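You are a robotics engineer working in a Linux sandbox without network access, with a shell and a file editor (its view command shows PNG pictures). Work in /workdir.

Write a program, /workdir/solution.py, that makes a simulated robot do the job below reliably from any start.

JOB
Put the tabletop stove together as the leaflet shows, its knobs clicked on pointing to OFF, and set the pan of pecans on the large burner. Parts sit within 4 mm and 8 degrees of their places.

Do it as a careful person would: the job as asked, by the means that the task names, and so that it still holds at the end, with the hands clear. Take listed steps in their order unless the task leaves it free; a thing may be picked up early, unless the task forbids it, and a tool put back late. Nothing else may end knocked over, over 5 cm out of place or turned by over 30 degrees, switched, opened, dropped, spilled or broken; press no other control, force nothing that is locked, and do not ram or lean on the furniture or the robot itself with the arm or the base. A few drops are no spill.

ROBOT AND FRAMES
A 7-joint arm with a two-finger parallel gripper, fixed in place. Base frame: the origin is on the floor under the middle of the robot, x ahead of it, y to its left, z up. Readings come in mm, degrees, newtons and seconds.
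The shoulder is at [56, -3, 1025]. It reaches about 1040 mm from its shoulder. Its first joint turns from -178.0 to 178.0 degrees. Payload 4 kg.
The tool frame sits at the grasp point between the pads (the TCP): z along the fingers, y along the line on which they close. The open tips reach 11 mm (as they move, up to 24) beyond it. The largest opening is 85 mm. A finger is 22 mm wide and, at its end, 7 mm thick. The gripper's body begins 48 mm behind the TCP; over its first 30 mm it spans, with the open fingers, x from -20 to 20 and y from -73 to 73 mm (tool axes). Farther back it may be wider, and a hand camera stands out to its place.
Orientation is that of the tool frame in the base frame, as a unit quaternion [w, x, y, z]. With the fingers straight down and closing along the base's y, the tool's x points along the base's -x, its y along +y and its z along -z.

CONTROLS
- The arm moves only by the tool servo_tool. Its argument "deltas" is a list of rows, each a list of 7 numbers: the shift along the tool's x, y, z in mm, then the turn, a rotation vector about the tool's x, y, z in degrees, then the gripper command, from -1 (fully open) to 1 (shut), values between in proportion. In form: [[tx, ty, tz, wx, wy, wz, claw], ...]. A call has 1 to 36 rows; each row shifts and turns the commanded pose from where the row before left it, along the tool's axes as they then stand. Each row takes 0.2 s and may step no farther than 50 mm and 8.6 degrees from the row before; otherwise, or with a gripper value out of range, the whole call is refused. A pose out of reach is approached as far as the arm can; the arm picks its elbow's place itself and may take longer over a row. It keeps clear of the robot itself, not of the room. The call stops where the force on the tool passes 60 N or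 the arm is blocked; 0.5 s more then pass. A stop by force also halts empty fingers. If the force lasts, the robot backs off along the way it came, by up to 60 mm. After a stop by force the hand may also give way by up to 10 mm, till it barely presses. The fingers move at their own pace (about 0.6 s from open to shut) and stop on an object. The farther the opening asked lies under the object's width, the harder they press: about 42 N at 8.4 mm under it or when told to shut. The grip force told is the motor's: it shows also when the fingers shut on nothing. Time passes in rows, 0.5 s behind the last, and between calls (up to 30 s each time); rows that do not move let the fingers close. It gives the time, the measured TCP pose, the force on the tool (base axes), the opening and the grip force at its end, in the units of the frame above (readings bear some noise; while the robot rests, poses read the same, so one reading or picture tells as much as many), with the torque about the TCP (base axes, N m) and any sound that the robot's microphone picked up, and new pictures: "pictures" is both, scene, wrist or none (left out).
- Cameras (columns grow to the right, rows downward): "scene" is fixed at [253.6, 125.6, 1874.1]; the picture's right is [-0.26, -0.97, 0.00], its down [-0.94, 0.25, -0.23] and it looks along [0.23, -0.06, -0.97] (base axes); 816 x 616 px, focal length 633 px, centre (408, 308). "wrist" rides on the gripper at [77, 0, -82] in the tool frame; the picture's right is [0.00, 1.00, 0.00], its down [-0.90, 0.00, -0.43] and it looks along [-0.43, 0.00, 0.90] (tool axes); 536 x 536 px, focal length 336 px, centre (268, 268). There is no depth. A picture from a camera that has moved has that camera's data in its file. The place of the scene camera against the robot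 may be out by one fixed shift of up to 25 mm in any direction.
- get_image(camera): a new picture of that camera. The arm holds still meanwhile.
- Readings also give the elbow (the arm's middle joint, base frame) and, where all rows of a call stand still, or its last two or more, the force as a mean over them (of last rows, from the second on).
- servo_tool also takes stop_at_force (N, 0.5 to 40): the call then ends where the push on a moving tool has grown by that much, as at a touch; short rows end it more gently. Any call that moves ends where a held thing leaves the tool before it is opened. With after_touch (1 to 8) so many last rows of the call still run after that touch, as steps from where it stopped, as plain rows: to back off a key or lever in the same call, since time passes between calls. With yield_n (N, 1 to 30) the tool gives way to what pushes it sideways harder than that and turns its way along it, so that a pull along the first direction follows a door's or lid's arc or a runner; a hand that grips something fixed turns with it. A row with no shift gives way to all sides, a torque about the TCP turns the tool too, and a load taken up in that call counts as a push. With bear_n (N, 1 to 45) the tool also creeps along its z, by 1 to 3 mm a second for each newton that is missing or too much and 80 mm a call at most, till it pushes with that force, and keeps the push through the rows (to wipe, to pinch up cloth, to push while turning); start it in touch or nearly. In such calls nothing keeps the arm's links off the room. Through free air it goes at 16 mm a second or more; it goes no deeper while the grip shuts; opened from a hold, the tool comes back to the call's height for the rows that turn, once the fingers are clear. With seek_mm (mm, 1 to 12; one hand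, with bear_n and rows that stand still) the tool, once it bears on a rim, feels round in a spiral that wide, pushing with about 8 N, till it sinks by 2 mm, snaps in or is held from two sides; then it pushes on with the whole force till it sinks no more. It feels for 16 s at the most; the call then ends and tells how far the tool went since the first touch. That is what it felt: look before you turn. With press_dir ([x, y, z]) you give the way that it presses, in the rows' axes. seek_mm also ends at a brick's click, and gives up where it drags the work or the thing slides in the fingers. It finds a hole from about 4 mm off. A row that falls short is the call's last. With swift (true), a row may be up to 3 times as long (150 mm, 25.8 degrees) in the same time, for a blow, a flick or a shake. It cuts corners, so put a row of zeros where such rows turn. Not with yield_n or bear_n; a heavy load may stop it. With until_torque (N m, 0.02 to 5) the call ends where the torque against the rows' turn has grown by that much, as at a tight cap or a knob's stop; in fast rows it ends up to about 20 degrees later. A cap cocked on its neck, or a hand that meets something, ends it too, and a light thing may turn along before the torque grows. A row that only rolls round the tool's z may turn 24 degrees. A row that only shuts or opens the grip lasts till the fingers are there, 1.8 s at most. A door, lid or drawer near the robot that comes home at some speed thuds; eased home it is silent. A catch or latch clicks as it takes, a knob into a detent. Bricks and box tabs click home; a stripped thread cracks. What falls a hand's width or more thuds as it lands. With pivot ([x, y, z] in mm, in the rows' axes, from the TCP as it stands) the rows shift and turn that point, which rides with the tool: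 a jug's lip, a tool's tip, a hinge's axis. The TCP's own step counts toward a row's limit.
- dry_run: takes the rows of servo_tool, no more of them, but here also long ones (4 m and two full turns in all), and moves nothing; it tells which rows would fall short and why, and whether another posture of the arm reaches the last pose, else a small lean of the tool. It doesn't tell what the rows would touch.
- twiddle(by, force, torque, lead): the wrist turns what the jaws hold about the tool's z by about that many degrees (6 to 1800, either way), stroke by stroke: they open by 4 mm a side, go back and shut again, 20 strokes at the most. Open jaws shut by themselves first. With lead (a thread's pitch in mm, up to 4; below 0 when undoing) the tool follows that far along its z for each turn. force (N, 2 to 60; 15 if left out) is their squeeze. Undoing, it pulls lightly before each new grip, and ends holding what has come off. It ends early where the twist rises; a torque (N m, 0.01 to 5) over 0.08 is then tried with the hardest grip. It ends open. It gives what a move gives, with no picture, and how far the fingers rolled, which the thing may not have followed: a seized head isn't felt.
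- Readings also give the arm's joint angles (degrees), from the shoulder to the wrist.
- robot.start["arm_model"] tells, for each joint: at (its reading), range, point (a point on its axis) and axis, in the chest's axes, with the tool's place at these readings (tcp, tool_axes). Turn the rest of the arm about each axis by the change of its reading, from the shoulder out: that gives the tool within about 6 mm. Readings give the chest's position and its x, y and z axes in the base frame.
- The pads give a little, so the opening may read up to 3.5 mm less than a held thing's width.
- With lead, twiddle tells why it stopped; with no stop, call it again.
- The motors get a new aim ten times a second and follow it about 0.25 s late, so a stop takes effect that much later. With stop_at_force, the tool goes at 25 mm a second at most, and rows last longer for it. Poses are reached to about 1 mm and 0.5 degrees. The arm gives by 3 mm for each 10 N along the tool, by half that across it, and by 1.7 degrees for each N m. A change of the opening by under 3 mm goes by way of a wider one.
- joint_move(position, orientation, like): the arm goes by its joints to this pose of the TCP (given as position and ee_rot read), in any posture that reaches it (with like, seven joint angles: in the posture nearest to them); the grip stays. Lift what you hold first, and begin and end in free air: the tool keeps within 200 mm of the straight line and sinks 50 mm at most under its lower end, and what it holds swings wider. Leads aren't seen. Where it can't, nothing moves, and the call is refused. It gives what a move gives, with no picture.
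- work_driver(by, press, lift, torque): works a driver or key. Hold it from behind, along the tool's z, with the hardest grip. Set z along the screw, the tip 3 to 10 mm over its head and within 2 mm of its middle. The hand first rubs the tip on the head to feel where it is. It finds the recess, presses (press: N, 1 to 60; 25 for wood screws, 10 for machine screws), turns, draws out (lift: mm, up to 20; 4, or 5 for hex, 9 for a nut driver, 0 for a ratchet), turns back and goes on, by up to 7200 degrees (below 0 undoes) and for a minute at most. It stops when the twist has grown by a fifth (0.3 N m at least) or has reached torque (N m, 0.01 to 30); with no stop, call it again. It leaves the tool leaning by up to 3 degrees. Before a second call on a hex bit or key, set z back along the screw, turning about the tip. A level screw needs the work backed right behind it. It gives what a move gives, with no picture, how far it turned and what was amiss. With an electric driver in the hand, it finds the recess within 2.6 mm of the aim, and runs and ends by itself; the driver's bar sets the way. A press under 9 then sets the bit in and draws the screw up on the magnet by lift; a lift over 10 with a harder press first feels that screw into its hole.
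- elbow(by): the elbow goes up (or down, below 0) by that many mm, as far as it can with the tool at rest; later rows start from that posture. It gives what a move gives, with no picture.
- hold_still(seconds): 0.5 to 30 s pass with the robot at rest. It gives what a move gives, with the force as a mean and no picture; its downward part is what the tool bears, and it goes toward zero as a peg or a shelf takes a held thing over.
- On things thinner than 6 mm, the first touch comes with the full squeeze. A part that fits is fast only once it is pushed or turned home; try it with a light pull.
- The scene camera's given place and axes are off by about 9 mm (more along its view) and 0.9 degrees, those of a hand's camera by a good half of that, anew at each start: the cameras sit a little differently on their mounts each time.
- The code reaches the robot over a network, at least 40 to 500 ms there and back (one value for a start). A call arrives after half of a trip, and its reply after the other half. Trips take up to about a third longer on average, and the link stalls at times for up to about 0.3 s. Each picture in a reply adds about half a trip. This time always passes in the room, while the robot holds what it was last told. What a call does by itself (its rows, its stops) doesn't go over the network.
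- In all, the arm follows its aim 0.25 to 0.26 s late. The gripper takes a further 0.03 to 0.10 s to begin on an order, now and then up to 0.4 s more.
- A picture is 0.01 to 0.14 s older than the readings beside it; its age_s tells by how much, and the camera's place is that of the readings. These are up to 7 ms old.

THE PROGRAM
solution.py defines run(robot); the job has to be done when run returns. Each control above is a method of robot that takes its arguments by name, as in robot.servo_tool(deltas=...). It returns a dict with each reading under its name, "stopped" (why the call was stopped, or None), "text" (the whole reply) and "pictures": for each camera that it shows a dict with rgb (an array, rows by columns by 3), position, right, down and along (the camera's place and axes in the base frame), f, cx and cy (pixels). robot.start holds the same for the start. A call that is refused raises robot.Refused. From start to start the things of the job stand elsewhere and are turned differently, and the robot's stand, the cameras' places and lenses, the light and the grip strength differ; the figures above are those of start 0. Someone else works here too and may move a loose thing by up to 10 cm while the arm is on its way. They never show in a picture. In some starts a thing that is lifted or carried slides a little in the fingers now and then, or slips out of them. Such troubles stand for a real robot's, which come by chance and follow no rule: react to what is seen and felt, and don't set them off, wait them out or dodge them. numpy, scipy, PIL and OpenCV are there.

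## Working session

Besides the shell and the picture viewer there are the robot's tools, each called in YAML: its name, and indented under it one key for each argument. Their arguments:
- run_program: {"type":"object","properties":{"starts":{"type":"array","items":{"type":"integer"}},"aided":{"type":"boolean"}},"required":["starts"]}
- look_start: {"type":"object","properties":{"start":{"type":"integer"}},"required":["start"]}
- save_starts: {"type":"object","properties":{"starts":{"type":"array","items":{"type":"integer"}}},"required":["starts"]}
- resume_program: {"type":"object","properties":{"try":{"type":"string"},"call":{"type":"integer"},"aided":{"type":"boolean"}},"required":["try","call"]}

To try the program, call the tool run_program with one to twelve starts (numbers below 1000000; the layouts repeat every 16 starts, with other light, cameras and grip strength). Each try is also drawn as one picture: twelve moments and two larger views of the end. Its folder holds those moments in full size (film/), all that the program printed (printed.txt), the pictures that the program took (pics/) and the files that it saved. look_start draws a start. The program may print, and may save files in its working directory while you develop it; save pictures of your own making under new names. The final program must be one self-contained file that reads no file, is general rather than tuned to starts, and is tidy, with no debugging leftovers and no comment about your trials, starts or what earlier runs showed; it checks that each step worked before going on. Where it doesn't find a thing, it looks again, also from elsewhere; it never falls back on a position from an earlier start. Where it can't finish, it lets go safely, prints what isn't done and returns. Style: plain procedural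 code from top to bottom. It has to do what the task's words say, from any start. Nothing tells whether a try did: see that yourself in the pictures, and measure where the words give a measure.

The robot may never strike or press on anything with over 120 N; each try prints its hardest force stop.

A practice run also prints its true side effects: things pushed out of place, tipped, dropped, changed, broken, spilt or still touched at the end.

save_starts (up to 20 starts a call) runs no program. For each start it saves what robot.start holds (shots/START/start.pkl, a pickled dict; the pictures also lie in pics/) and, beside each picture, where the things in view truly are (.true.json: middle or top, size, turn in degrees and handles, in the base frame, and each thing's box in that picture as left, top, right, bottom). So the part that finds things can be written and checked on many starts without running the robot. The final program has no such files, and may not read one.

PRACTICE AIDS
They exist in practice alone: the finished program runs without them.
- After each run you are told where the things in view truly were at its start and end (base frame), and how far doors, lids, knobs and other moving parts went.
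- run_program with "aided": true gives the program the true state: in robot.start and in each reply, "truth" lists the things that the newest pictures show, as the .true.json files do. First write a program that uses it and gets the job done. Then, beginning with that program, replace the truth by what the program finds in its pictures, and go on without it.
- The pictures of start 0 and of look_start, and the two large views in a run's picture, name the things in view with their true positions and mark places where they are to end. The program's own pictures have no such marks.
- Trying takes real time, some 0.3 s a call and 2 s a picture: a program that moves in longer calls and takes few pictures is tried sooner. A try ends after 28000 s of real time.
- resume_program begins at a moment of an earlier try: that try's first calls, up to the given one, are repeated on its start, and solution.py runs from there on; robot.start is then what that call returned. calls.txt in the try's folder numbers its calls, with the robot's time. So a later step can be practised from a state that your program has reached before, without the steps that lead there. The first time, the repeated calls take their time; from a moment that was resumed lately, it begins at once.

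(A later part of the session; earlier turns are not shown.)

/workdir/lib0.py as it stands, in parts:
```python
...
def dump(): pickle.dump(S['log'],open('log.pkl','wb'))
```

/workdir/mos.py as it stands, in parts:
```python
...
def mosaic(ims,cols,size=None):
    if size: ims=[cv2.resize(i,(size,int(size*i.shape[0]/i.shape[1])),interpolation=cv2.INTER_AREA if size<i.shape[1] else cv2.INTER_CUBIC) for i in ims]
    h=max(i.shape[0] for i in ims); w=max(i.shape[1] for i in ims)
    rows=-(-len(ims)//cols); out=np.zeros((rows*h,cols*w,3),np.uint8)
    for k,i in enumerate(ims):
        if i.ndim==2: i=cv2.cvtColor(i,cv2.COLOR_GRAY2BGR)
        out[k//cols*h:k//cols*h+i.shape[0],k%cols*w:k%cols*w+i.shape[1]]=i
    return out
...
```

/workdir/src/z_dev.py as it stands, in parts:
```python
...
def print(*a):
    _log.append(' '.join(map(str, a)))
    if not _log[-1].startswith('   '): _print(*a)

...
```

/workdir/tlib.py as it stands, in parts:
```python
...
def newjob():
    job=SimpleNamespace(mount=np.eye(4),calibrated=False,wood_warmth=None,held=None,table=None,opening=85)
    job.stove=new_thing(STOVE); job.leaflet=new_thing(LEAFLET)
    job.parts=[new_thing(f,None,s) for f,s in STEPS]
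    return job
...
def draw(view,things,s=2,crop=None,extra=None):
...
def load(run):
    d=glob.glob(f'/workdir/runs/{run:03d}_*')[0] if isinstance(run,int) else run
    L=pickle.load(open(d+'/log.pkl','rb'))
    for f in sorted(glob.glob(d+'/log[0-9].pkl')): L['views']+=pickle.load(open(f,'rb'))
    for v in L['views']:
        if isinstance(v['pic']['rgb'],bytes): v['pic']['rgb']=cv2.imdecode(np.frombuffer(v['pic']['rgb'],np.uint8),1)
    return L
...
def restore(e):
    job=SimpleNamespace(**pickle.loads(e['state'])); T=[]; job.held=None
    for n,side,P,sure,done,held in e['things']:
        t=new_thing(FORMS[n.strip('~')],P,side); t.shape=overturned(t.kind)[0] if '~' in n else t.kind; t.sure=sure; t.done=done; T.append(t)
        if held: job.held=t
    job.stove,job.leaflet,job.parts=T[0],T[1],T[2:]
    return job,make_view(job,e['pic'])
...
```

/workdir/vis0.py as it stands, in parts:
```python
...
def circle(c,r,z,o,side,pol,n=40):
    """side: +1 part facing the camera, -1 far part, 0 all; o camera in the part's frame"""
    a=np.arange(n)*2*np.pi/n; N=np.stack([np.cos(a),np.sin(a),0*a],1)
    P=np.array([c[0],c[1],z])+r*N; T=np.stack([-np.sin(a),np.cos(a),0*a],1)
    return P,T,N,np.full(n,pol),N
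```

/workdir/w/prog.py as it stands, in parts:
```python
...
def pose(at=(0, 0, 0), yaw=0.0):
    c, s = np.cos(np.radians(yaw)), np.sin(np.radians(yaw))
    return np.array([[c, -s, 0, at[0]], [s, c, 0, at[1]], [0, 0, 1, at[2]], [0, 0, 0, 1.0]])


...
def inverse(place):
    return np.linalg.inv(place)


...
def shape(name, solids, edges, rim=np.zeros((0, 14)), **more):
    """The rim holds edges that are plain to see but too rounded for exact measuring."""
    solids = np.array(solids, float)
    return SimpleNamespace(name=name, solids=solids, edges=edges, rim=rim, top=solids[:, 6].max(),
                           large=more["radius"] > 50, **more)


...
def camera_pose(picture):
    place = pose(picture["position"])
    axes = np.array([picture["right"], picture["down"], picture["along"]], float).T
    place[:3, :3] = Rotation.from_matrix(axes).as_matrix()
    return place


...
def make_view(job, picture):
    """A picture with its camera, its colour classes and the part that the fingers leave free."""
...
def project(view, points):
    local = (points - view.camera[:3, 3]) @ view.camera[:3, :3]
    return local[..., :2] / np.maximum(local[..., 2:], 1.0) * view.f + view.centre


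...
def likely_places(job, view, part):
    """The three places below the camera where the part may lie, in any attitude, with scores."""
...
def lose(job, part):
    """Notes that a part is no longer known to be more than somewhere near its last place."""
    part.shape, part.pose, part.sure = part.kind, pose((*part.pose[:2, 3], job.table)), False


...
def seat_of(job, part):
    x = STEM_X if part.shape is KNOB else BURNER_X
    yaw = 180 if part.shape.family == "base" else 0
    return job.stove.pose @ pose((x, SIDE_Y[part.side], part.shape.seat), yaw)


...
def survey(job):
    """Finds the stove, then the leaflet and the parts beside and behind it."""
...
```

run_program:
  starts: [1008,2001,3010,4003,5012,6005,7014,8007,9016,10009,11018,12011]

```text
start 1008: the program ran to its end; ended at 848 s after 305 calls; force stops 0; side effects: none; picture: runs/031_start1008/film.png
truly, at the start (base frame, mm): tabletop stove middle [514.0, -40.0, 787.0], turned -89.0 degrees; large burner base middle [515.0, 294.0, 753.0], turned 166.0 degrees; large flame ring middle [430.0, 454.0, 749.0], turned -32.0 degrees; large burner cap middle [409.0, 253.0, 747.0], turned -94.0 degrees; burner grate middle [673.0, 329.0, 769.0], turned 9.0 degrees; small burner base middle [528.0, -433.0, 753.0], turned -100.0 degrees; small flame ring middle [389.0, -385.0, 749.0], turned 99.0 degrees; small burner cap middle [626.0, -353.0, 747.0], turned -83.0 degrees; burner grate middle [793.0, -378.0, 769.0], turned -55.0 degrees; pecan pan middle [794.0, -107.0, 781.0], turned 93.0 degrees; stove knob middle [514.0, 430.0, 752.0], turned 18.0 degrees; stove knob middle [472.0, -350.0, 752.0], turned 89.0 degrees
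truly, at the end (base frame, mm): tabletop stove middle [514.0, -40.0, 787.0], turned -89.0 degrees; burner grate middle [554.0, 61.0, 835.0], turned -89.0 degrees; small burner base middle [556.0, -139.0, 819.0], turned -90.0 degrees; small flame ring middle [556.0, -139.0, 835.0], turned 146.0 degrees; small burner cap middle [556.0, -140.0, 845.0], turned -68.0 degrees; burner grate middle [555.0, -140.0, 835.0], turned -89.0 degrees; pecan pan middle [581.0, 110.0, 905.0], turned 60.0 degrees; stove knob middle [416.0, 59.0, 821.0], turned -90.0 degrees; stove knob middle [418.0, -141.0, 821.0], turned -90.0 degrees
Again: the large burner base does not go home.
Again: the large burner cap is not between the fingers.
Again: the pan has slipped out of the fingers.
The stove is together and the pan stands on the large burner.

start 2001: the program ran to its end; ended at 649 s after 250 calls; force stops 0; side effects: none; picture: runs/031_start2001/film.png
truly, at the start (base frame, mm): tabletop stove middle [513.0, -68.0, 787.0], turned -89.0 degrees; large burner base middle [521.0, 200.0, 753.0], turned -101.0 degrees; large flame ring middle [503.0, 400.0, 749.0], turned 149.0 degrees; large burner cap middle [436.0, 305.0, 747.0], turned -100.0 degrees; burner grate middle [726.0, 252.0, 769.0], turned -78.0 degrees; small burner base middle [448.0, -348.0, 753.0], turned -92.0 degrees; small flame ring middle [403.0, -517.0, 749.0], turned 147.0 degrees; small burner cap middle [538.0, -342.0, 747.0], turned -81.0 degrees; burner grate middle [560.0, -511.0, 769.0], turned 30.0 degrees; pecan pan middle [789.0, -164.0, 781.0], turned -90.0 degrees; stove knob middle [432.0, 219.0, 752.0], turned -172.0 degrees; stove knob middle [611.0, -348.0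, 752.0], turned -112.0 degrees
truly, at the end (base frame, mm): tabletop stove middle [513.0, -68.0, 787.0], turned -89.0 degrees; burner grate middle [552.0, 33.0, 835.0], turned -179.0 degrees; small burner base middle [554.0, -167.0, 819.0], turned -89.0 degrees; small flame ring middle [554.0, -167.0, 835.0], turned 163.0 degrees; small burner cap middle [554.0, -168.0, 845.0], turned -50.0 degrees; burner grate middle [555.0, -166.0, 835.0], turned 1.0 degrees; pecan pan middle [578.0, 84.0, 905.0], turned 64.0 degrees; stove knob middle [415.0, 31.0, 821.0], turned -89.0 degrees; stove knob middle [417.0, -169.0, 821.0], turned -89.0 degrees
Again: the large burner cap is not between the fingers.
The stove is together and the pan stands on the large burner.

start 3010: the program ran to its end; ended at 581 s after 229 calls; force stops 0; side effects: none; picture: runs/031_start3010/film.png
truly, at the start (base frame, mm): tabletop stove middle [422.0, 22.0, 787.0], turned 83.0 degrees; large burner base middle [364.0, 309.0, 753.0], turned -97.0 degrees; large flame ring middle [456.0, 510.0, 749.0], turned -139.0 degrees; large burner cap middle [277.0, 407.0, 747.0], turned 100.0 degrees; burner grate middle [620.0, 377.0, 769.0], turned -16.0 degrees; small burner base middle [405.0, -263.0, 753.0], turned -92.0 degrees; small flame ring middle [355.0, -447.0, 749.0], turned -98.0 degrees; small burner cap middle [424.0, -361.0, 747.0], turned -85.0 degrees; burner grate middle [581.0, -355.0, 769.0], turned -8.0 degrees; pecan pan middle [708.0, -74.0, 781.0], turned -97.0 degrees; stove knob middle [479.0, 427.0, 752.0], turned 48.0 degrees; stove knob middle [292.0, -267.0, 752.0], turned -68.0 degrees
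truly, at the end (base frame, mm): tabletop stove middle [422.0, 22.0, 787.0], turned 83.0 degrees; burner grate middle [396.0, 126.0, 835.0], turned -8.0 degrees; small burner base middle [396.0, 126.0, 819.0], turned 82.0 degrees; small flame ring middle [396.0, 126.0, 835.0], turned -30.0 degrees; small burner cap middle [395.0, 126.0, 845.0], turned -18.0 degrees; burner grate middle [371.0, -72.0, 835.0], turned -7.0 degrees; pecan pan middle [337.0, -117.0, 905.0], turned -126.0 degrees; stove knob middle [531.0, 108.0, 821.0], turned 84.0 degrees; stove knob middle [505.0, -90.0, 821.0], turned 82.0 degrees
The stove is together and the pan stands on the large burner.

start 4003: the program ran to its end; ended at 1296 s after 389 calls; force stops 0; side effects: none; picture: runs/031_start4003/film.png
truly, at the start (base frame, mm): tabletop stove middle [516.0, -132.0, 787.0], turned -90.0 degrees; large burner base middle [437.0, 146.0, 753.0], turned -42.0 degrees; large flame ring middle [508.0, 327.0, 749.0], turned -138.0 degrees; large burner cap middle [406.0, 288.0, 747.0], turned -30.0 degrees; burner grate middle [713.0, 233.0, 769.0], turned 77.0 degrees; small burner base middle [488.0, -397.0, 753.0], turned -79.0 degrees; small flame ring middle [434.0, -544.0, 749.0], turned 115.0 degrees; small burner cap middle [510.0, -487.0, 747.0], turned -103.0 degrees; burner grate middle [683.0, -494.0, 769.0], turned 149.0 degrees; pecan pan middle [838.0, -240.0, 781.0], turned 28.0 degrees; stove knob middle [567.0, 131.0, 752.0], turned -170.0 degrees; stove knob middle [404.0, -410.0, 752.0], turned -55.0 degrees
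truly, at the end (base frame, mm): tabletop stove middle [516.0, -132.0, 787.0], turned -90.0 degrees; large burner base middle [557.0, -32.0, 819.0], turned -90.0 degrees; large burner cap middle [555.0, -32.0, 845.0], turned -75.0 degrees; burner grate middle [557.0, -32.0, 835.0], turned 0.0 degrees; small burner base middle [556.0, -232.0, 819.0], turned -91.0 degrees; small flame ring middle [556.0, -231.0, 835.0], turned 159.0 degrees; small burner cap middle [556.0, -232.0, 845.0], turned -89.0 degrees; burner grate middle [556.0, -232.0, 835.0], turned -180.0 degrees; pecan pan middle [838.0, -240.0, 781.0], turned 28.0 degrees; stove knob middle [459.0, 199.0, 759.0], turned -168.0 degrees; stove knob middle [404.0, -410.0, 752.0], turned -55.0 degrees
Again: the small burner base is not between the fingers.
Again: the large flame ring has slipped out of the fingers.
Again: the knob has slipped out of the fingers.
Again: the knob cannot be reached.
Stopped: the knob was not found.
Not in place: knob, knob, pan

start 5012: the program ran to its end; ended at 640 s after 232 calls; force stops 0; side effects: none; picture: runs/031_start5012/film.png
truly, at the start (base frame, mm): tabletop stove middle [427.0, -123.0, 787.0], turned -86.0 degrees; large burner base middle [723.0, -128.0, 753.0], turned 66.0 degrees; large flame ring middle [390.0, 139.0, 749.0], turned -113.0 degrees; large burner cap middle [355.0, 247.0, 747.0], turned -75.0 degrees; burner grate middle [543.0, 298.0, 769.0], turned -2.0 degrees; small burner base middle [349.0, -621.0, 753.0], turned 117.0 degrees; small flame ring middle [472.0, -573.0, 749.0], turned 20.0 degrees; small burner cap middle [373.0, -379.0, 747.0], turned 49.0 degrees; burner grate middle [522.0, -433.0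, 769.0], turned -90.0 degrees; pecan pan middle [701.0, -339.0, 781.0], turned -95.0 degrees; stove knob middle [298.0, 131.0, 752.0], turned -105.0 degrees; stove knob middle [343.0, -454.0, 752.0], turned 173.0 degrees
truly, at the end (base frame, mm): tabletop stove middle [427.0, -123.0, 787.0], turned -86.0 degrees; burner grate middle [461.0, -21.0, 835.0], turned 4.0 degrees; small burner base middle [473.0, -220.0, 819.0], turned -86.0 degrees; small flame ring middle [473.0, -220.0, 835.0], turned 84.0 degrees; small burner cap middle [473.0, -220.0, 845.0], turned 112.0 degrees; burner grate middle [474.0, -221.0, 835.0], turned 4.0 degrees; pecan pan middle [490.0, 29.0, 905.0], turned 61.0 degrees; stove knob middle [324.0, -30.0, 821.0], turned -86.0 degrees; stove knob middle [337.0, -229.0, 821.0], turned -85.0 degrees
The stove is together and the pan stands on the large burner.

start 6005: the program ran to its end; ended at 605 s after 230 calls; force stops 0; side effects: none; picture: runs/031_start6005/film.png
truly, at the start (base frame, mm): tabletop stove middle [464.0, -125.0, 787.0], turned -89.0 degrees; large burner base middle [464.0, 145.0, 753.0], turned 81.0 degrees; large flame ring middle [371.0, 295.0, 749.0], turned 178.0 degrees; large burner cap middle [475.0, 298.0, 747.0], turned -41.0 degrees; burner grate middle [647.0, 240.0, 769.0], turned 69.0 degrees; small burner base middle [424.0, -418.0, 753.0], turned -82.0 degrees; small flame ring middle [439.0, -511.0, 749.0], turned 43.0 degrees; small burner cap middle [538.0, -473.0, 747.0], turned -135.0 degrees; burner grate middle [714.0, -483.0, 769.0], turned -79.0 degrees; pecan pan middle [787.0, -176.0, 781.0], turned 17.0 degrees; stove knob middle [377.0, 130.0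, 752.0], turned -93.0 degrees; stove knob middle [344.0, -560.0, 752.0], turned 172.0 degrees
truly, at the end (base frame, mm): tabletop stove middle [464.0, -125.0, 787.0], turned -89.0 degrees; burner grate middle [503.0, -25.0, 835.0], turned 1.0 degrees; small burner base middle [505.0, -224.0, 819.0], turned -91.0 degrees; small flame ring middle [505.0, -224.0, 835.0], turned 89.0 degrees; small burner cap middle [504.0, -224.0, 845.0], turned -119.0 degrees; burner grate middle [506.0, -225.0, 835.0], turned 1.0 degrees; pecan pan middle [533.0, 23.0, 905.0], turned 59.0 degrees; stove knob middle [366.0, -26.0, 821.0], turned -89.0 degrees; stove knob middle [368.0, -226.0, 821.0], turned -89.0 degrees
The stove is together and the pan stands on the large burner.

start 7014: the program ran to its end; ended at 592 s after 243 calls; force stops 0; side effects: none; picture: runs/031_start7014/film.png
truly, at the start (base frame, mm): tabletop stove middle [486.0, -115.0, 787.0], turned -90.0 degrees; large burner base middle [443.0, 156.0, 753.0], turned -95.0 degrees; large flame ring middle [446.0, 340.0, 749.0], turned 125.0 degrees; large burner cap middle [423.0, 244.0, 747.0], turned -99.0 degrees; burner grate middle [607.0, 215.0, 769.0], turned -173.0 degrees; small burner base middle [472.0, -447.0, 753.0], turned -70.0 degrees; small flame ring middle [482.0, -550.0, 749.0], turned 76.0 degrees; small burner cap middle [348.0, -432.0, 747.0], turned -69.0 degrees; burner grate middle [642.0, -570.0, 769.0], turned 76.0 degrees; pecan pan middle [792.0, -197.0, 781.0], turned -1.0 degrees; stove knob middle [333.0, 192.0, 752.0], turned -1.0 degrees; stove knob middle [367.0, -593.0, 752.0], turned 69.0 degrees; stove leaflet middle [818.0,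 219.0, 873.0], turned -93.0 degrees
truly, at the end (base frame, mm): tabletop stove middle [486.0, -115.0, 787.0], turned -90.0 degrees; burner grate middle [527.0, -16.0, 835.0], turned -180.0 degrees; small burner base middle [527.0, -214.0, 819.0], turned -90.0 degrees; small flame ring middle [527.0, -215.0, 835.0], turned 106.0 degrees; small burner cap middle [527.0, -215.0, 845.0], turned -39.0 degrees; burner grate middle [528.0, -215.0, 835.0], turned 0.0 degrees; pecan pan middle [554.0, 35.0, 905.0], turned 60.0 degrees; stove knob middle [389.0, -16.0, 821.0], turned -89.0 degrees; stove knob middle [390.0, -216.0, 821.0], turned -90.0 degrees
Again: the grate is not between the fingers.
The stove is together and the pan stands on the large burner.

start 8007: the program ran to its end; ended at 638 s after 253 calls; force stops 0; side effects: none; picture: runs/031_start8007/film.png
truly, at the start (base frame, mm): tabletop stove middle [469.0, -36.0, 787.0], turned -92.0 degrees; large burner base middle [447.0, 246.0, 753.0], turned -2.0 degrees; large flame ring middle [471.0, 419.0, 749.0], turned -139.0 degrees; large burner cap middle [379.0, 367.0, 747.0], turned -102.0 degrees; burner grate middle [640.0, 387.0, 769.0], turned -144.0 degrees; small burner base middle [445.0, -302.0, 753.0], turned -94.0 degrees; small flame ring middle [427.0, -419.0, 749.0], turned -12.0 degrees; small burner cap middle [335.0, -438.0, 747.0], turned -15.0 degrees; burner grate middle [623.0, -420.0, 769.0], turned 172.0 degrees; pecan pan middle [799.0, -128.0, 781.0], turned -47.0 degrees; stove knob middle [346.0, 241.0, 752.0], turned 28.0 degrees; stove knob middle [362.0, -312.0, 752.0], turned 45.0 degrees
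truly, at the end (base frame, mm): tabletop stove middle [469.0, -36.0, 787.0], turned -92.0 degrees; burner grate middle [514.0, 62.0, 835.0], turned -92.0 degrees; small burner base middle [506.0, -138.0, 819.0], turned -92.0 degrees; small flame ring middle [506.0, -139.0, 835.0], turned 30.0 degrees; small burner cap middle [506.0, -139.0, 845.0], turned 28.0 degrees; burner grate middle [505.0, -139.0, 835.0], turned -92.0 degrees; pecan pan middle [545.0, 109.0, 905.0], turned 57.0 degrees; stove knob middle [376.0, 67.0, 821.0], turned -91.0 degrees; stove knob middle [369.0, -133.0, 821.0], turned -93.0 degrees
Again: the large burner cap is not between the fingers.
The stove is together and the pan stands on the large burner.

start 9016: the program ran to its end; ended at 613 s after 232 calls; force stops 0; side effects: none; picture: runs/031_start9016/film.png
truly, at the start (base frame, mm): tabletop stove middle [430.0, 75.0, 787.0], turned -90.0 degrees; large burner base middle [408.0, 412.0, 753.0], turned -2.0 degrees; large flame ring middle [408.0, 528.0, 749.0], turned 17.0 degrees; large burner cap middle [289.0, 475.0, 747.0], turned -171.0 degrees; burner grate middle [555.0, 448.0, 769.0], turned -7.0 degrees; small burner base middle [429.0, -202.0, 753.0], turned -31.0 degrees; small flame ring middle [300.0, -204.0, 749.0], turned 25.0 degrees; small burner cap middle [423.0, -444.0, 747.0], turned 99.0 degrees; burner grate middle [618.0, -362.0, 769.0], turned -102.0 degrees; pecan pan middle [732.0, -25.0, 781.0], turned -13.0 degrees; stove knob middle [298.0, 319.0, 752.0], turned 61.0 degrees; stove knob middle [527.0, -194.0, 752.0], turned 69.0 degrees
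truly, at the end (base frame, mm): tabletop stove middle [430.0, 75.0, 787.0], turned -90.0 degrees; burner grate middle [471.0, 174.0, 835.0], turned 0.0 degrees; small burner base middle [470.0, -25.0, 819.0], turned -90.0 degrees; small flame ring middle [471.0, -25.0, 835.0], turned 70.0 degrees; small burner cap middle [471.0, -25.0, 845.0], turned 144.0 degrees; burner grate middle [470.0, -25.0, 835.0], turned -90.0 degrees; pecan pan middle [460.0, 117.0, 905.0], turned -100.0 degrees; stove knob middle [333.0, 175.0, 821.0], turned -90.0 degrees; stove knob middle [333.0, -25.0, 821.0], turned -91.0 degrees
The stove is together and the pan stands on the large burner.

start 10009: the program ran to its end; ended at 573 s after 231 calls; force stops 0; side effects: none; picture: runs/031_start10009/film.png
truly, at the start (base frame, mm): tabletop stove middle [427.0, -82.0, 787.0], turned -88.0 degrees; large burner base middle [434.0, 218.0, 753.0], turned -87.0 degrees; large flame ring middle [456.0, 364.0, 749.0], turned -180.0 degrees; large burner cap middle [368.0, 323.0, 747.0], turned 155.0 degrees; burner grate middle [612.0, 353.0, 769.0], turned -159.0 degrees; small burner base middle [447.0, -365.0, 753.0], turned 170.0 degrees; small flame ring middle [452.0, -489.0, 749.0], turned 157.0 degrees; small burner cap middle [289.0, -427.0, 747.0], turned 31.0 degrees; burner grate middle [630.0, -443.0, 769.0], turned -107.0 degrees; pecan pan middle [703.0, -148.0, 781.0], turned -98.0 degrees; stove knob middle [286.0, 254.0, 752.0], turned 96.0 degrees; stove knob middle [285.0, -551.0, 752.0], turned 60.0 degrees
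truly, at the end (base frame, mm): tabletop stove middle [427.0, -82.0, 787.0], turned -88.0 degrees; burner grate middle [463.0, 20.0, 835.0], turned -177.0 degrees; small burner base middle [472.0, -180.0, 819.0], turned -88.0 degrees; small flame ring middle [471.0, -180.0, 835.0], turned -156.0 degrees; small burner cap middle [471.0, -180.0, 845.0], turned 63.0 degrees; burner grate middle [472.0, -181.0, 835.0], turned 3.0 degrees; pecan pan middle [489.0, 72.0, 905.0], turned 63.0 degrees; stove knob middle [325.0, 14.0, 821.0], turned -87.0 degrees; stove knob middle [334.0, -186.0, 821.0], turned -88.0 degrees
The stove is together and the pan stands on the large burner.

start 11018: the program ran to its end; ended at 559 s after 232 calls; force stops 0; side effects: none; picture: runs/031_start11018/film.png
truly, at the start (base frame, mm): tabletop stove middle [439.0, -18.0, 787.0], turned -89.0 degrees; large burner base middle [402.0, 256.0, 753.0], turned -99.0 degrees; large flame ring middle [402.0, 373.0, 749.0], turned 70.0 degrees; large burner cap middle [318.0, 401.0, 747.0], turned 90.0 degrees; burner grate middle [569.0, 328.0, 769.0], turned 24.0 degrees; small burner base middle [323.0, -319.0, 753.0], turned -96.0 degrees; small flame ring middle [448.0, -495.0, 749.0], turned -23.0 degrees; small burner cap middle [424.0, -414.0, 747.0], turned 5.0 degrees; burner grate middle [557.0, -364.0, 769.0], turned -89.0 degrees; pecan pan middle [753.0, -105.0, 781.0], turned 52.0 degrees; stove knob middle [308.0, 239.0, 752.0], turned -113.0 degrees; stove knob middle [413.0, -269.0, 752.0], turned -151.0 degrees; stove leaflet middle [798.0, 301.0, 873.0], turned -92.0 degrees
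truly, at the end (base frame, mm): tabletop stove middle [439.0, -18.0, 787.0], turned -89.0 degrees; burner grate middle [477.0, 83.0, 835.0], turned 1.0 degrees; small burner base middle [481.0, -117.0, 819.0], turned -90.0 degrees; small flame ring middle [482.0, -117.0, 835.0], turned 53.0 degrees; small burner cap middle [482.0, -117.0, 845.0], turned 5.0 degrees; burner grate middle [481.0, -117.0, 835.0], turned -89.0 degrees; pecan pan middle [503.0, 133.0, 905.0], turned 62.0 degrees; stove knob middle [340.0, 81.0, 821.0], turned -88.0 degrees; stove knob middle [343.0, -119.0, 821.0], turned -88.0 degrees
The stove is together and the pan stands on the large burner.

start 12011: the program ran to its end; ended at 774 s after 287 calls; force stops 0; side effects: none; picture: runs/031_start12011/film.png
truly, at the start (base frame, mm): tabletop stove middle [425.0, -17.0, 787.0], turned -89.0 degrees; large burner base middle [413.0, 278.0, 753.0], turned -116.0 degrees; large flame ring middle [382.0, 416.0, 749.0], turned -26.0 degrees; large burner cap middle [286.0, 391.0, 747.0], turned 176.0 degrees; burner grate middle [591.0, 406.0, 769.0], turned 67.0 degrees; small burner base middle [346.0, -335.0, 753.0], turned 97.0 degrees; small flame ring middle [476.0, -447.0, 749.0], turned -46.0 degrees; small burner cap middle [522.0, -298.0, 747.0], turned -116.0 degrees; burner grate middle [686.0, -388.0, 769.0], turned -83.0 degrees; pecan pan middle [704.0, -137.0, 781.0], turned -69.0 degrees; stove knob middle [305.0, 270.0, 752.0], turned -113.0 degrees; stove knob middle [367.0, -454.0, 752.0], turned -54.0 degrees
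truly, at the end (base frame, mm): tabletop stove middle [425.0, -17.0, 787.0], turned -89.0 degrees; burner grate middle [463.0, 85.0, 835.0], turned 1.0 degrees; small burner base middle [467.0, -116.0, 819.0], turned -89.0 degrees; small flame ring middle [467.0, -116.0, 835.0], turned -15.0 degrees; small burner cap middle [466.0, -115.0, 845.0], turned -85.0 degrees; burner grate middle [467.0, -116.0, 835.0], turned -89.0 degrees; pecan pan middle [491.0, 134.0, 905.0], turned 61.0 degrees; stove knob middle [326.0, 81.0, 821.0], turned -89.0 degrees; stove knob middle [330.0, -119.0, 821.0], turned -88.0 degrees
Again: the grate has slipped out of the fingers.
Again: the knob is not between the fingers.
The stove is together and the pan stands on the large burner.
```

```bash
cd /workdir && cp solution.py w/final_v1.py && ls runs/031_start4003/pics | grep png | wc -l && ls runs/031_start4003/pics | grep png | sed -n '78,112p' | tr '\n' ' '; echo; ls runs/031_start9016/pics | grep png | tail -9 | tr '\n' ' '; cat mos.py; python3 - <<'E'
from tlib import *
F=sorted(glob.glob('runs/031_start4003/pics/*wrist.png')); print(len(F))
G=sorted(glob.glob('runs/031_start9016/pics/*wrist.png'))
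def m(F,cols,size,out):
    ims=[]
    for f in F:
        im=cv2.imread(f); cv2.putText(im,f.split('/')[-1][:3],(4,30),0,1,(0,255,0),2); ims.append(im)
    cv2.imwrite(out,mosaic(ims,cols,size))
m(F[76:100],6,290,'w/o.png'); m(G[-7:-1],3,400,'w/o1.png')
E
```

```text
151
263_wrist.png 267_wrist.png 273_wrist.png 275_wrist.png 277_wrist.png 280_wrist.png 282_wrist.png 284_wrist.png 286_wrist.png 288_wrist.png 291_wrist.png 293_wrist.png 295_wrist.png 297_wrist.png 299_wrist.png 302_wrist.png 305_wrist.png 316_wrist.png 318_wrist.png 320_wrist.png 322_wrist.png 324_wrist.png 326_wrist.png 329_wrist.png 331_wrist.png 333_wrist.png 335_wrist.png 337_wrist.png 339_wrist.png 342_wrist.png 344_wrist.png 346_wrist.png 348_wrist.png 351_wrist.png 353_wrist.png 
248_wrist.png 254_wrist.png 256_wrist.png 258_wrist.png 260_wrist.png 263_wrist.png 270_wrist.png 273_wrist.png 275_wrist.png import sys,cv2,numpy as np,glob
def mosaic(ims,cols,size=None):
    if size: ims=[cv2.resize(i,(size,int(size*i.shape[0]/i.shape[1])),interpolation=cv2.INTER_AREA if size<i.shape[1] else cv2.INTER_CUBIC) for i in ims]
    h=max(i.shape[0] for i in ims); w=max(i.shape[1] for i in ims)
    rows=-(-len(ims)//cols); out=np.zeros((rows*h,cols*w,3),np.uint8)
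    for k,i in enumerate(ims):
        if i.ndim==2: i=cv2.cvtColor(i,cv2.COLOR_GRAY2BGR)
        out[k//cols*h:k//cols*h+i.shape[0],k%cols*w:k%cols*w+i.shape[1]]=i
    return out
if __name__=='__main__':
    out,cols,size=sys.argv[1],int(sys.argv[2]),int(sys.argv[3])
    ims=[]
    for f in sys.argv[4:]:
        i=cv2.imread(f); cv2.putText(i,f.split('/')[-1][:3],(5,22),0,.8,(0,0,255),2); ims.append(i)
    cv2.imwrite(out,mosaic(ims,cols,size))
150
```

View /workdir/w/o.png

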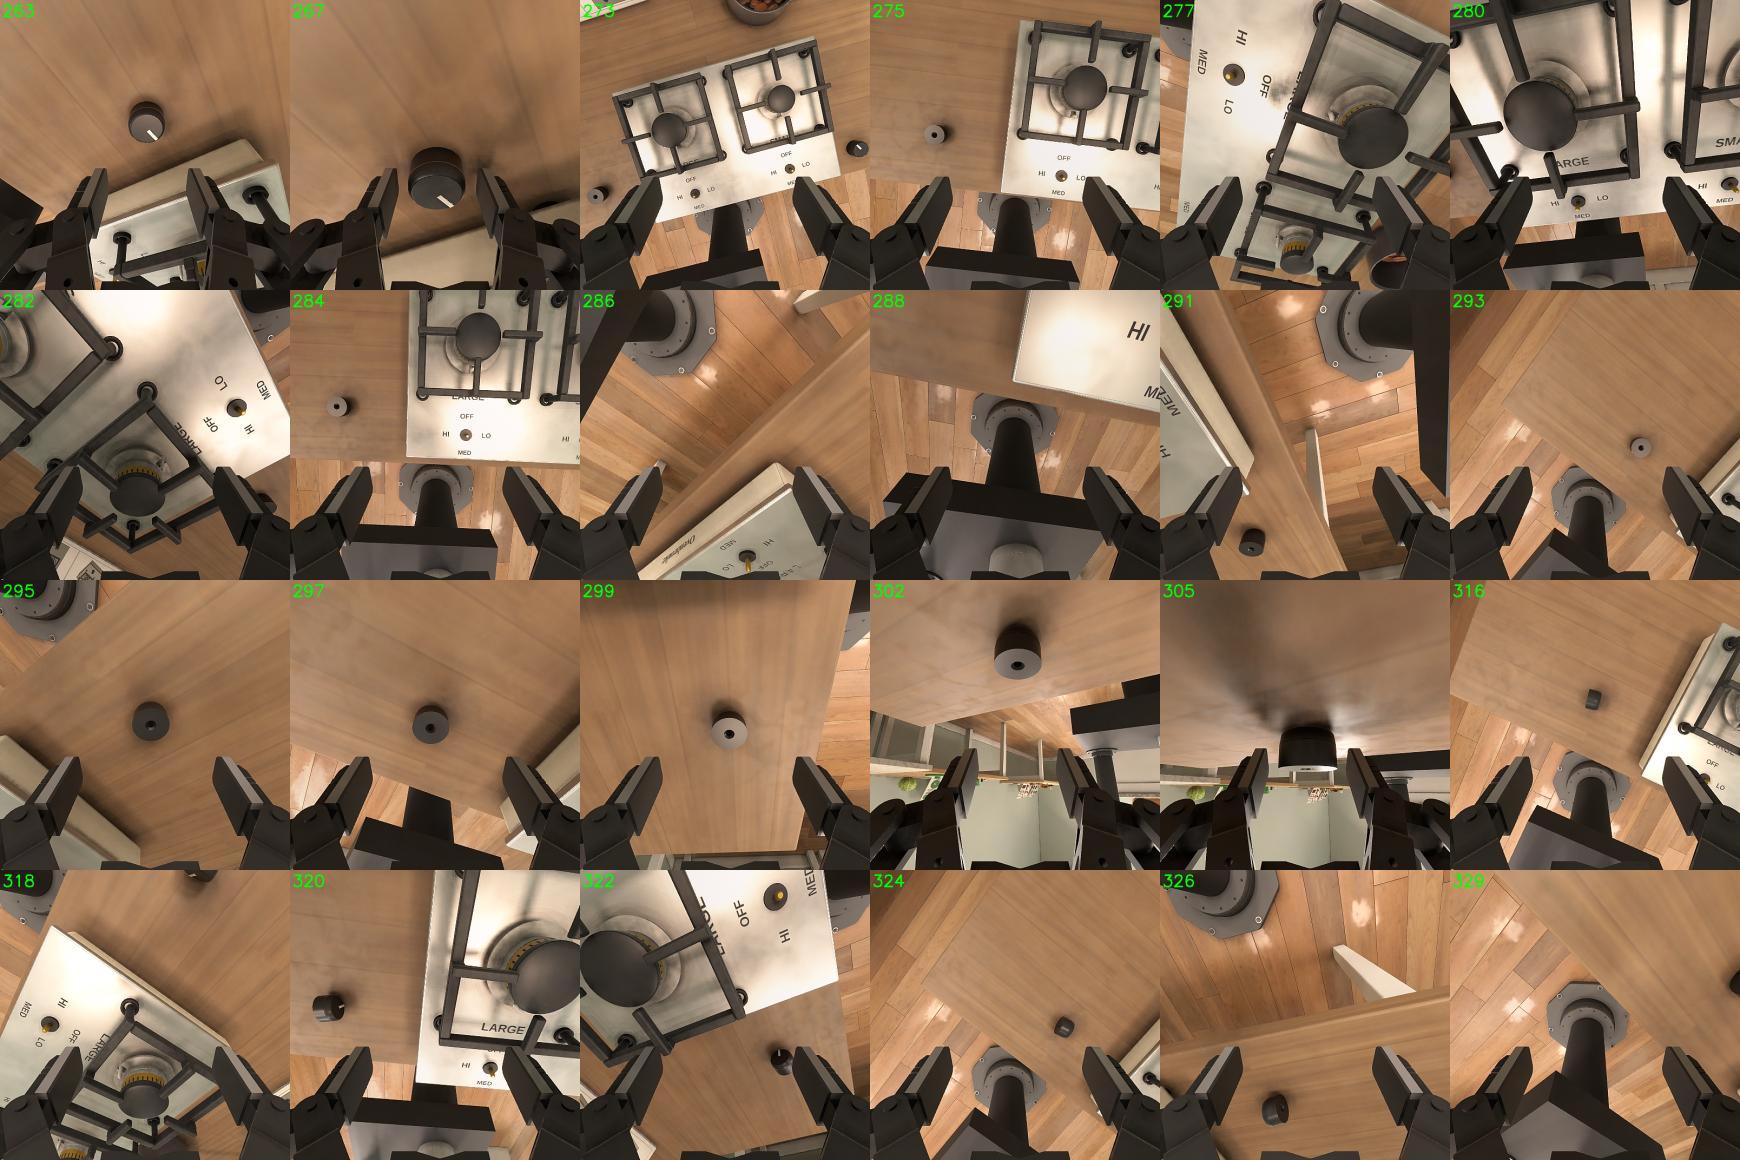

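View /workdir/w/o1.png

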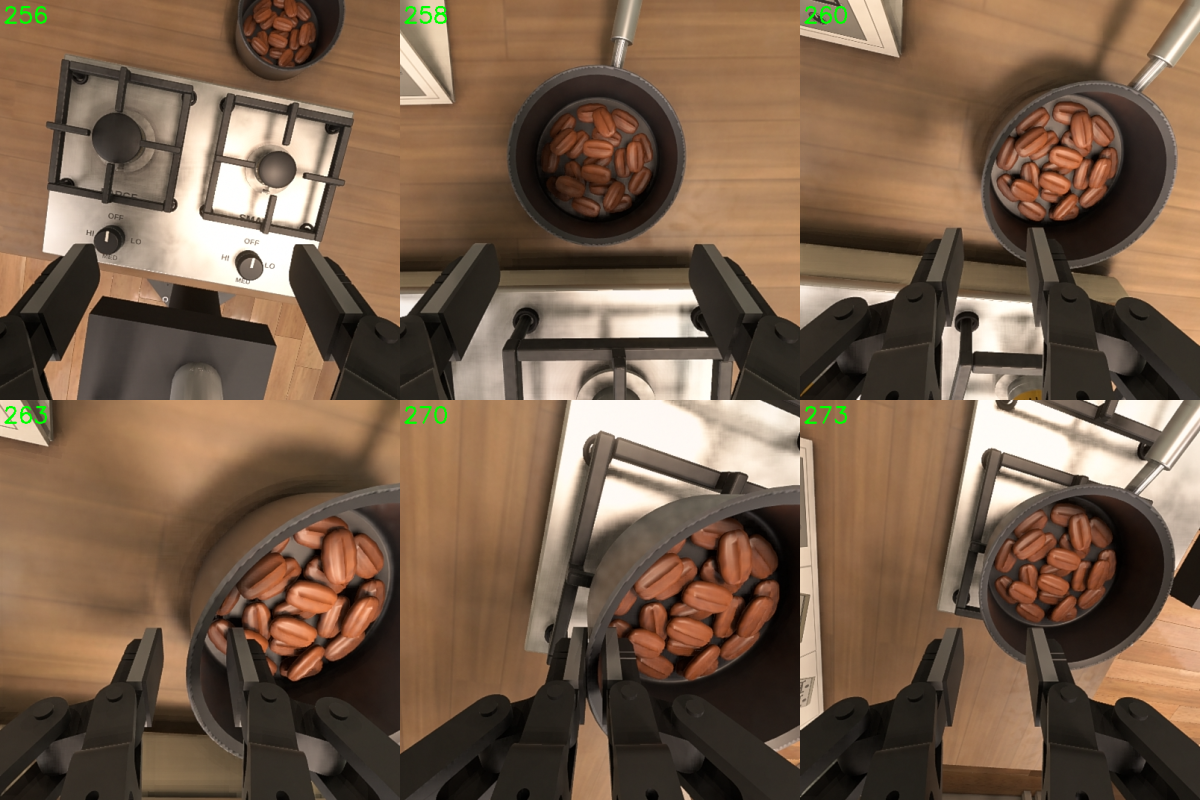

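```bash
cd /workdir && cat runs/031_start4003/pics/316_wrist.json; echo; cat > rlib.py <<'E'
from tlib import *
import prog, json
def pics(run):
    P={}
    for f in sorted(glob.glob(f'/workdir/runs/{run}/pics/*wrist.png')):
        d=json.load(open(f[:-3]+'json')); d['file']=f; P[int(f.split('/')[-1][:3])]=d
    return P
def picture(d):
    return dict(d,rgb=cv2.imread(d['file'])[...,::-1].copy())
LENS=None
def view_of(job,d,opening=85):
    p=picture(d); job.hand=camera_pose(p)@inverse(job.lens); job.opening=opening
    return make_view(job,p)
def rebuild(run):
    """job after the survey, from the saved pictures of a run"""
    P=pics(run); keys=sorted(P)
    ref=restore(load('/workdir/runs/030_start275')['views'][3])[0]
    job=newjob(); job.lens=ref.lens; job.shoulder=ref.shoulder
    it=iter([k for k in keys if k>0])
    old=prog.look; prog.look=lambda job,*a,**k: view_of(job,P[next(it)])
    survey(job); prog.look=old
    return job,P
def seat(job,n):
    for p in job.parts[:n]: p.pose=seat_of(job,p); p.done=p.sure=True
E
python3 - <<'E'
from rlib import *
job,P=rebuild('031_start4003'); seat(job,8)
print(job.stove.pose[:3,3],[(p.shape.name,p.pose[:2,3].round()) for p in job.parts[8:]])
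k=job.parts[8]; lose(job,k)
pickle.dump((job.mount,),open('w/tmp.pkl','wb'))
ims=[]
for i in (275,284,293,316,324,333,342,351):
    v=view_of(job,P[i]); t=time.time(); L=likely_places(job,v,k); print(i,[(round(float(s),1),p.round().tolist()) for s,p in L],round(time.time()-t,1),round(job.wood_warmth,2))
    im=draw(v,[],1)
    for s,p in L: cv2.circle(im,tuple(project(v,p).astype(int)),22,(0,255,0),2)
    if i in (275,316,324,333): ims+=[im,(v.colours['grey']*255).astype(np.uint8)]
cv2.imwrite('w/o.png',mosaic(ims,4,400))
E
```

```text
{"position": [459.8, 194.5, 1106.6], "right": [0.4327, -0.9015, 0.0031], "down": [-0.8944, -0.4288, 0.1269], "along": [-0.1131, -0.0578, -0.9919], "f": 335.5, "cx": 268.0, "cy": 268.0, "age_s": 0.02}
[ 516.55 -132.14  806.15] [('knob', array([ 406., -410.])), ('knob', array([567., 130.])), ('pan', array([ 787., -268.]))]
275 [(2.5, [509.0, -73.0, 818.0]), (2.3, [503.0, 11.0, 818.0]), (2.2, [512.0, -28.0, 818.0])] 1.8 0.58
284 [(2.5, [313.0, 50.0, 752.0]), (2.4, [328.0, -43.0, 752.0]), (2.2, [514.0, -103.0, 818.0])] 1.5 0.58
293 [(2.6, [459.0, 200.0, 752.0]), (2.3, [327.0, 182.0, 752.0]), (2.3, [324.0, 278.0, 752.0])] 0.5 0.61
316 [(2.4, [499.0, 50.0, 818.0]), (2.4, [292.0, 74.0, 752.0]), (2.4, [334.0, 74.0, 752.0])] 0.6 0.59
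324 [(2.4, [323.0, 277.0, 752.0]), (2.3, [461.0, 196.0, 752.0]), (2.2, [329.0, 184.0, 752.0])] 0.4 0.61
333 [(2.5, [311.0, 49.0, 752.0]), (2.4, [329.0, -44.0, 752.0]), (2.3, [512.0, -104.0, 818.0])] 1.4 0.58
342 [(1.4, [867.0, 483.0, 752.0]), (0.8, [903.0, 483.0, 752.0]), (0.6, [825.0, 168.0, 752.0])] 0.3 0.59
351 [(2.5, [636.0, 4.0, 818.0]), (2.3, [633.0, -71.0, 818.0]), (1.9, [642.0, -32.0, 818.0])] 0.5 0.58
```

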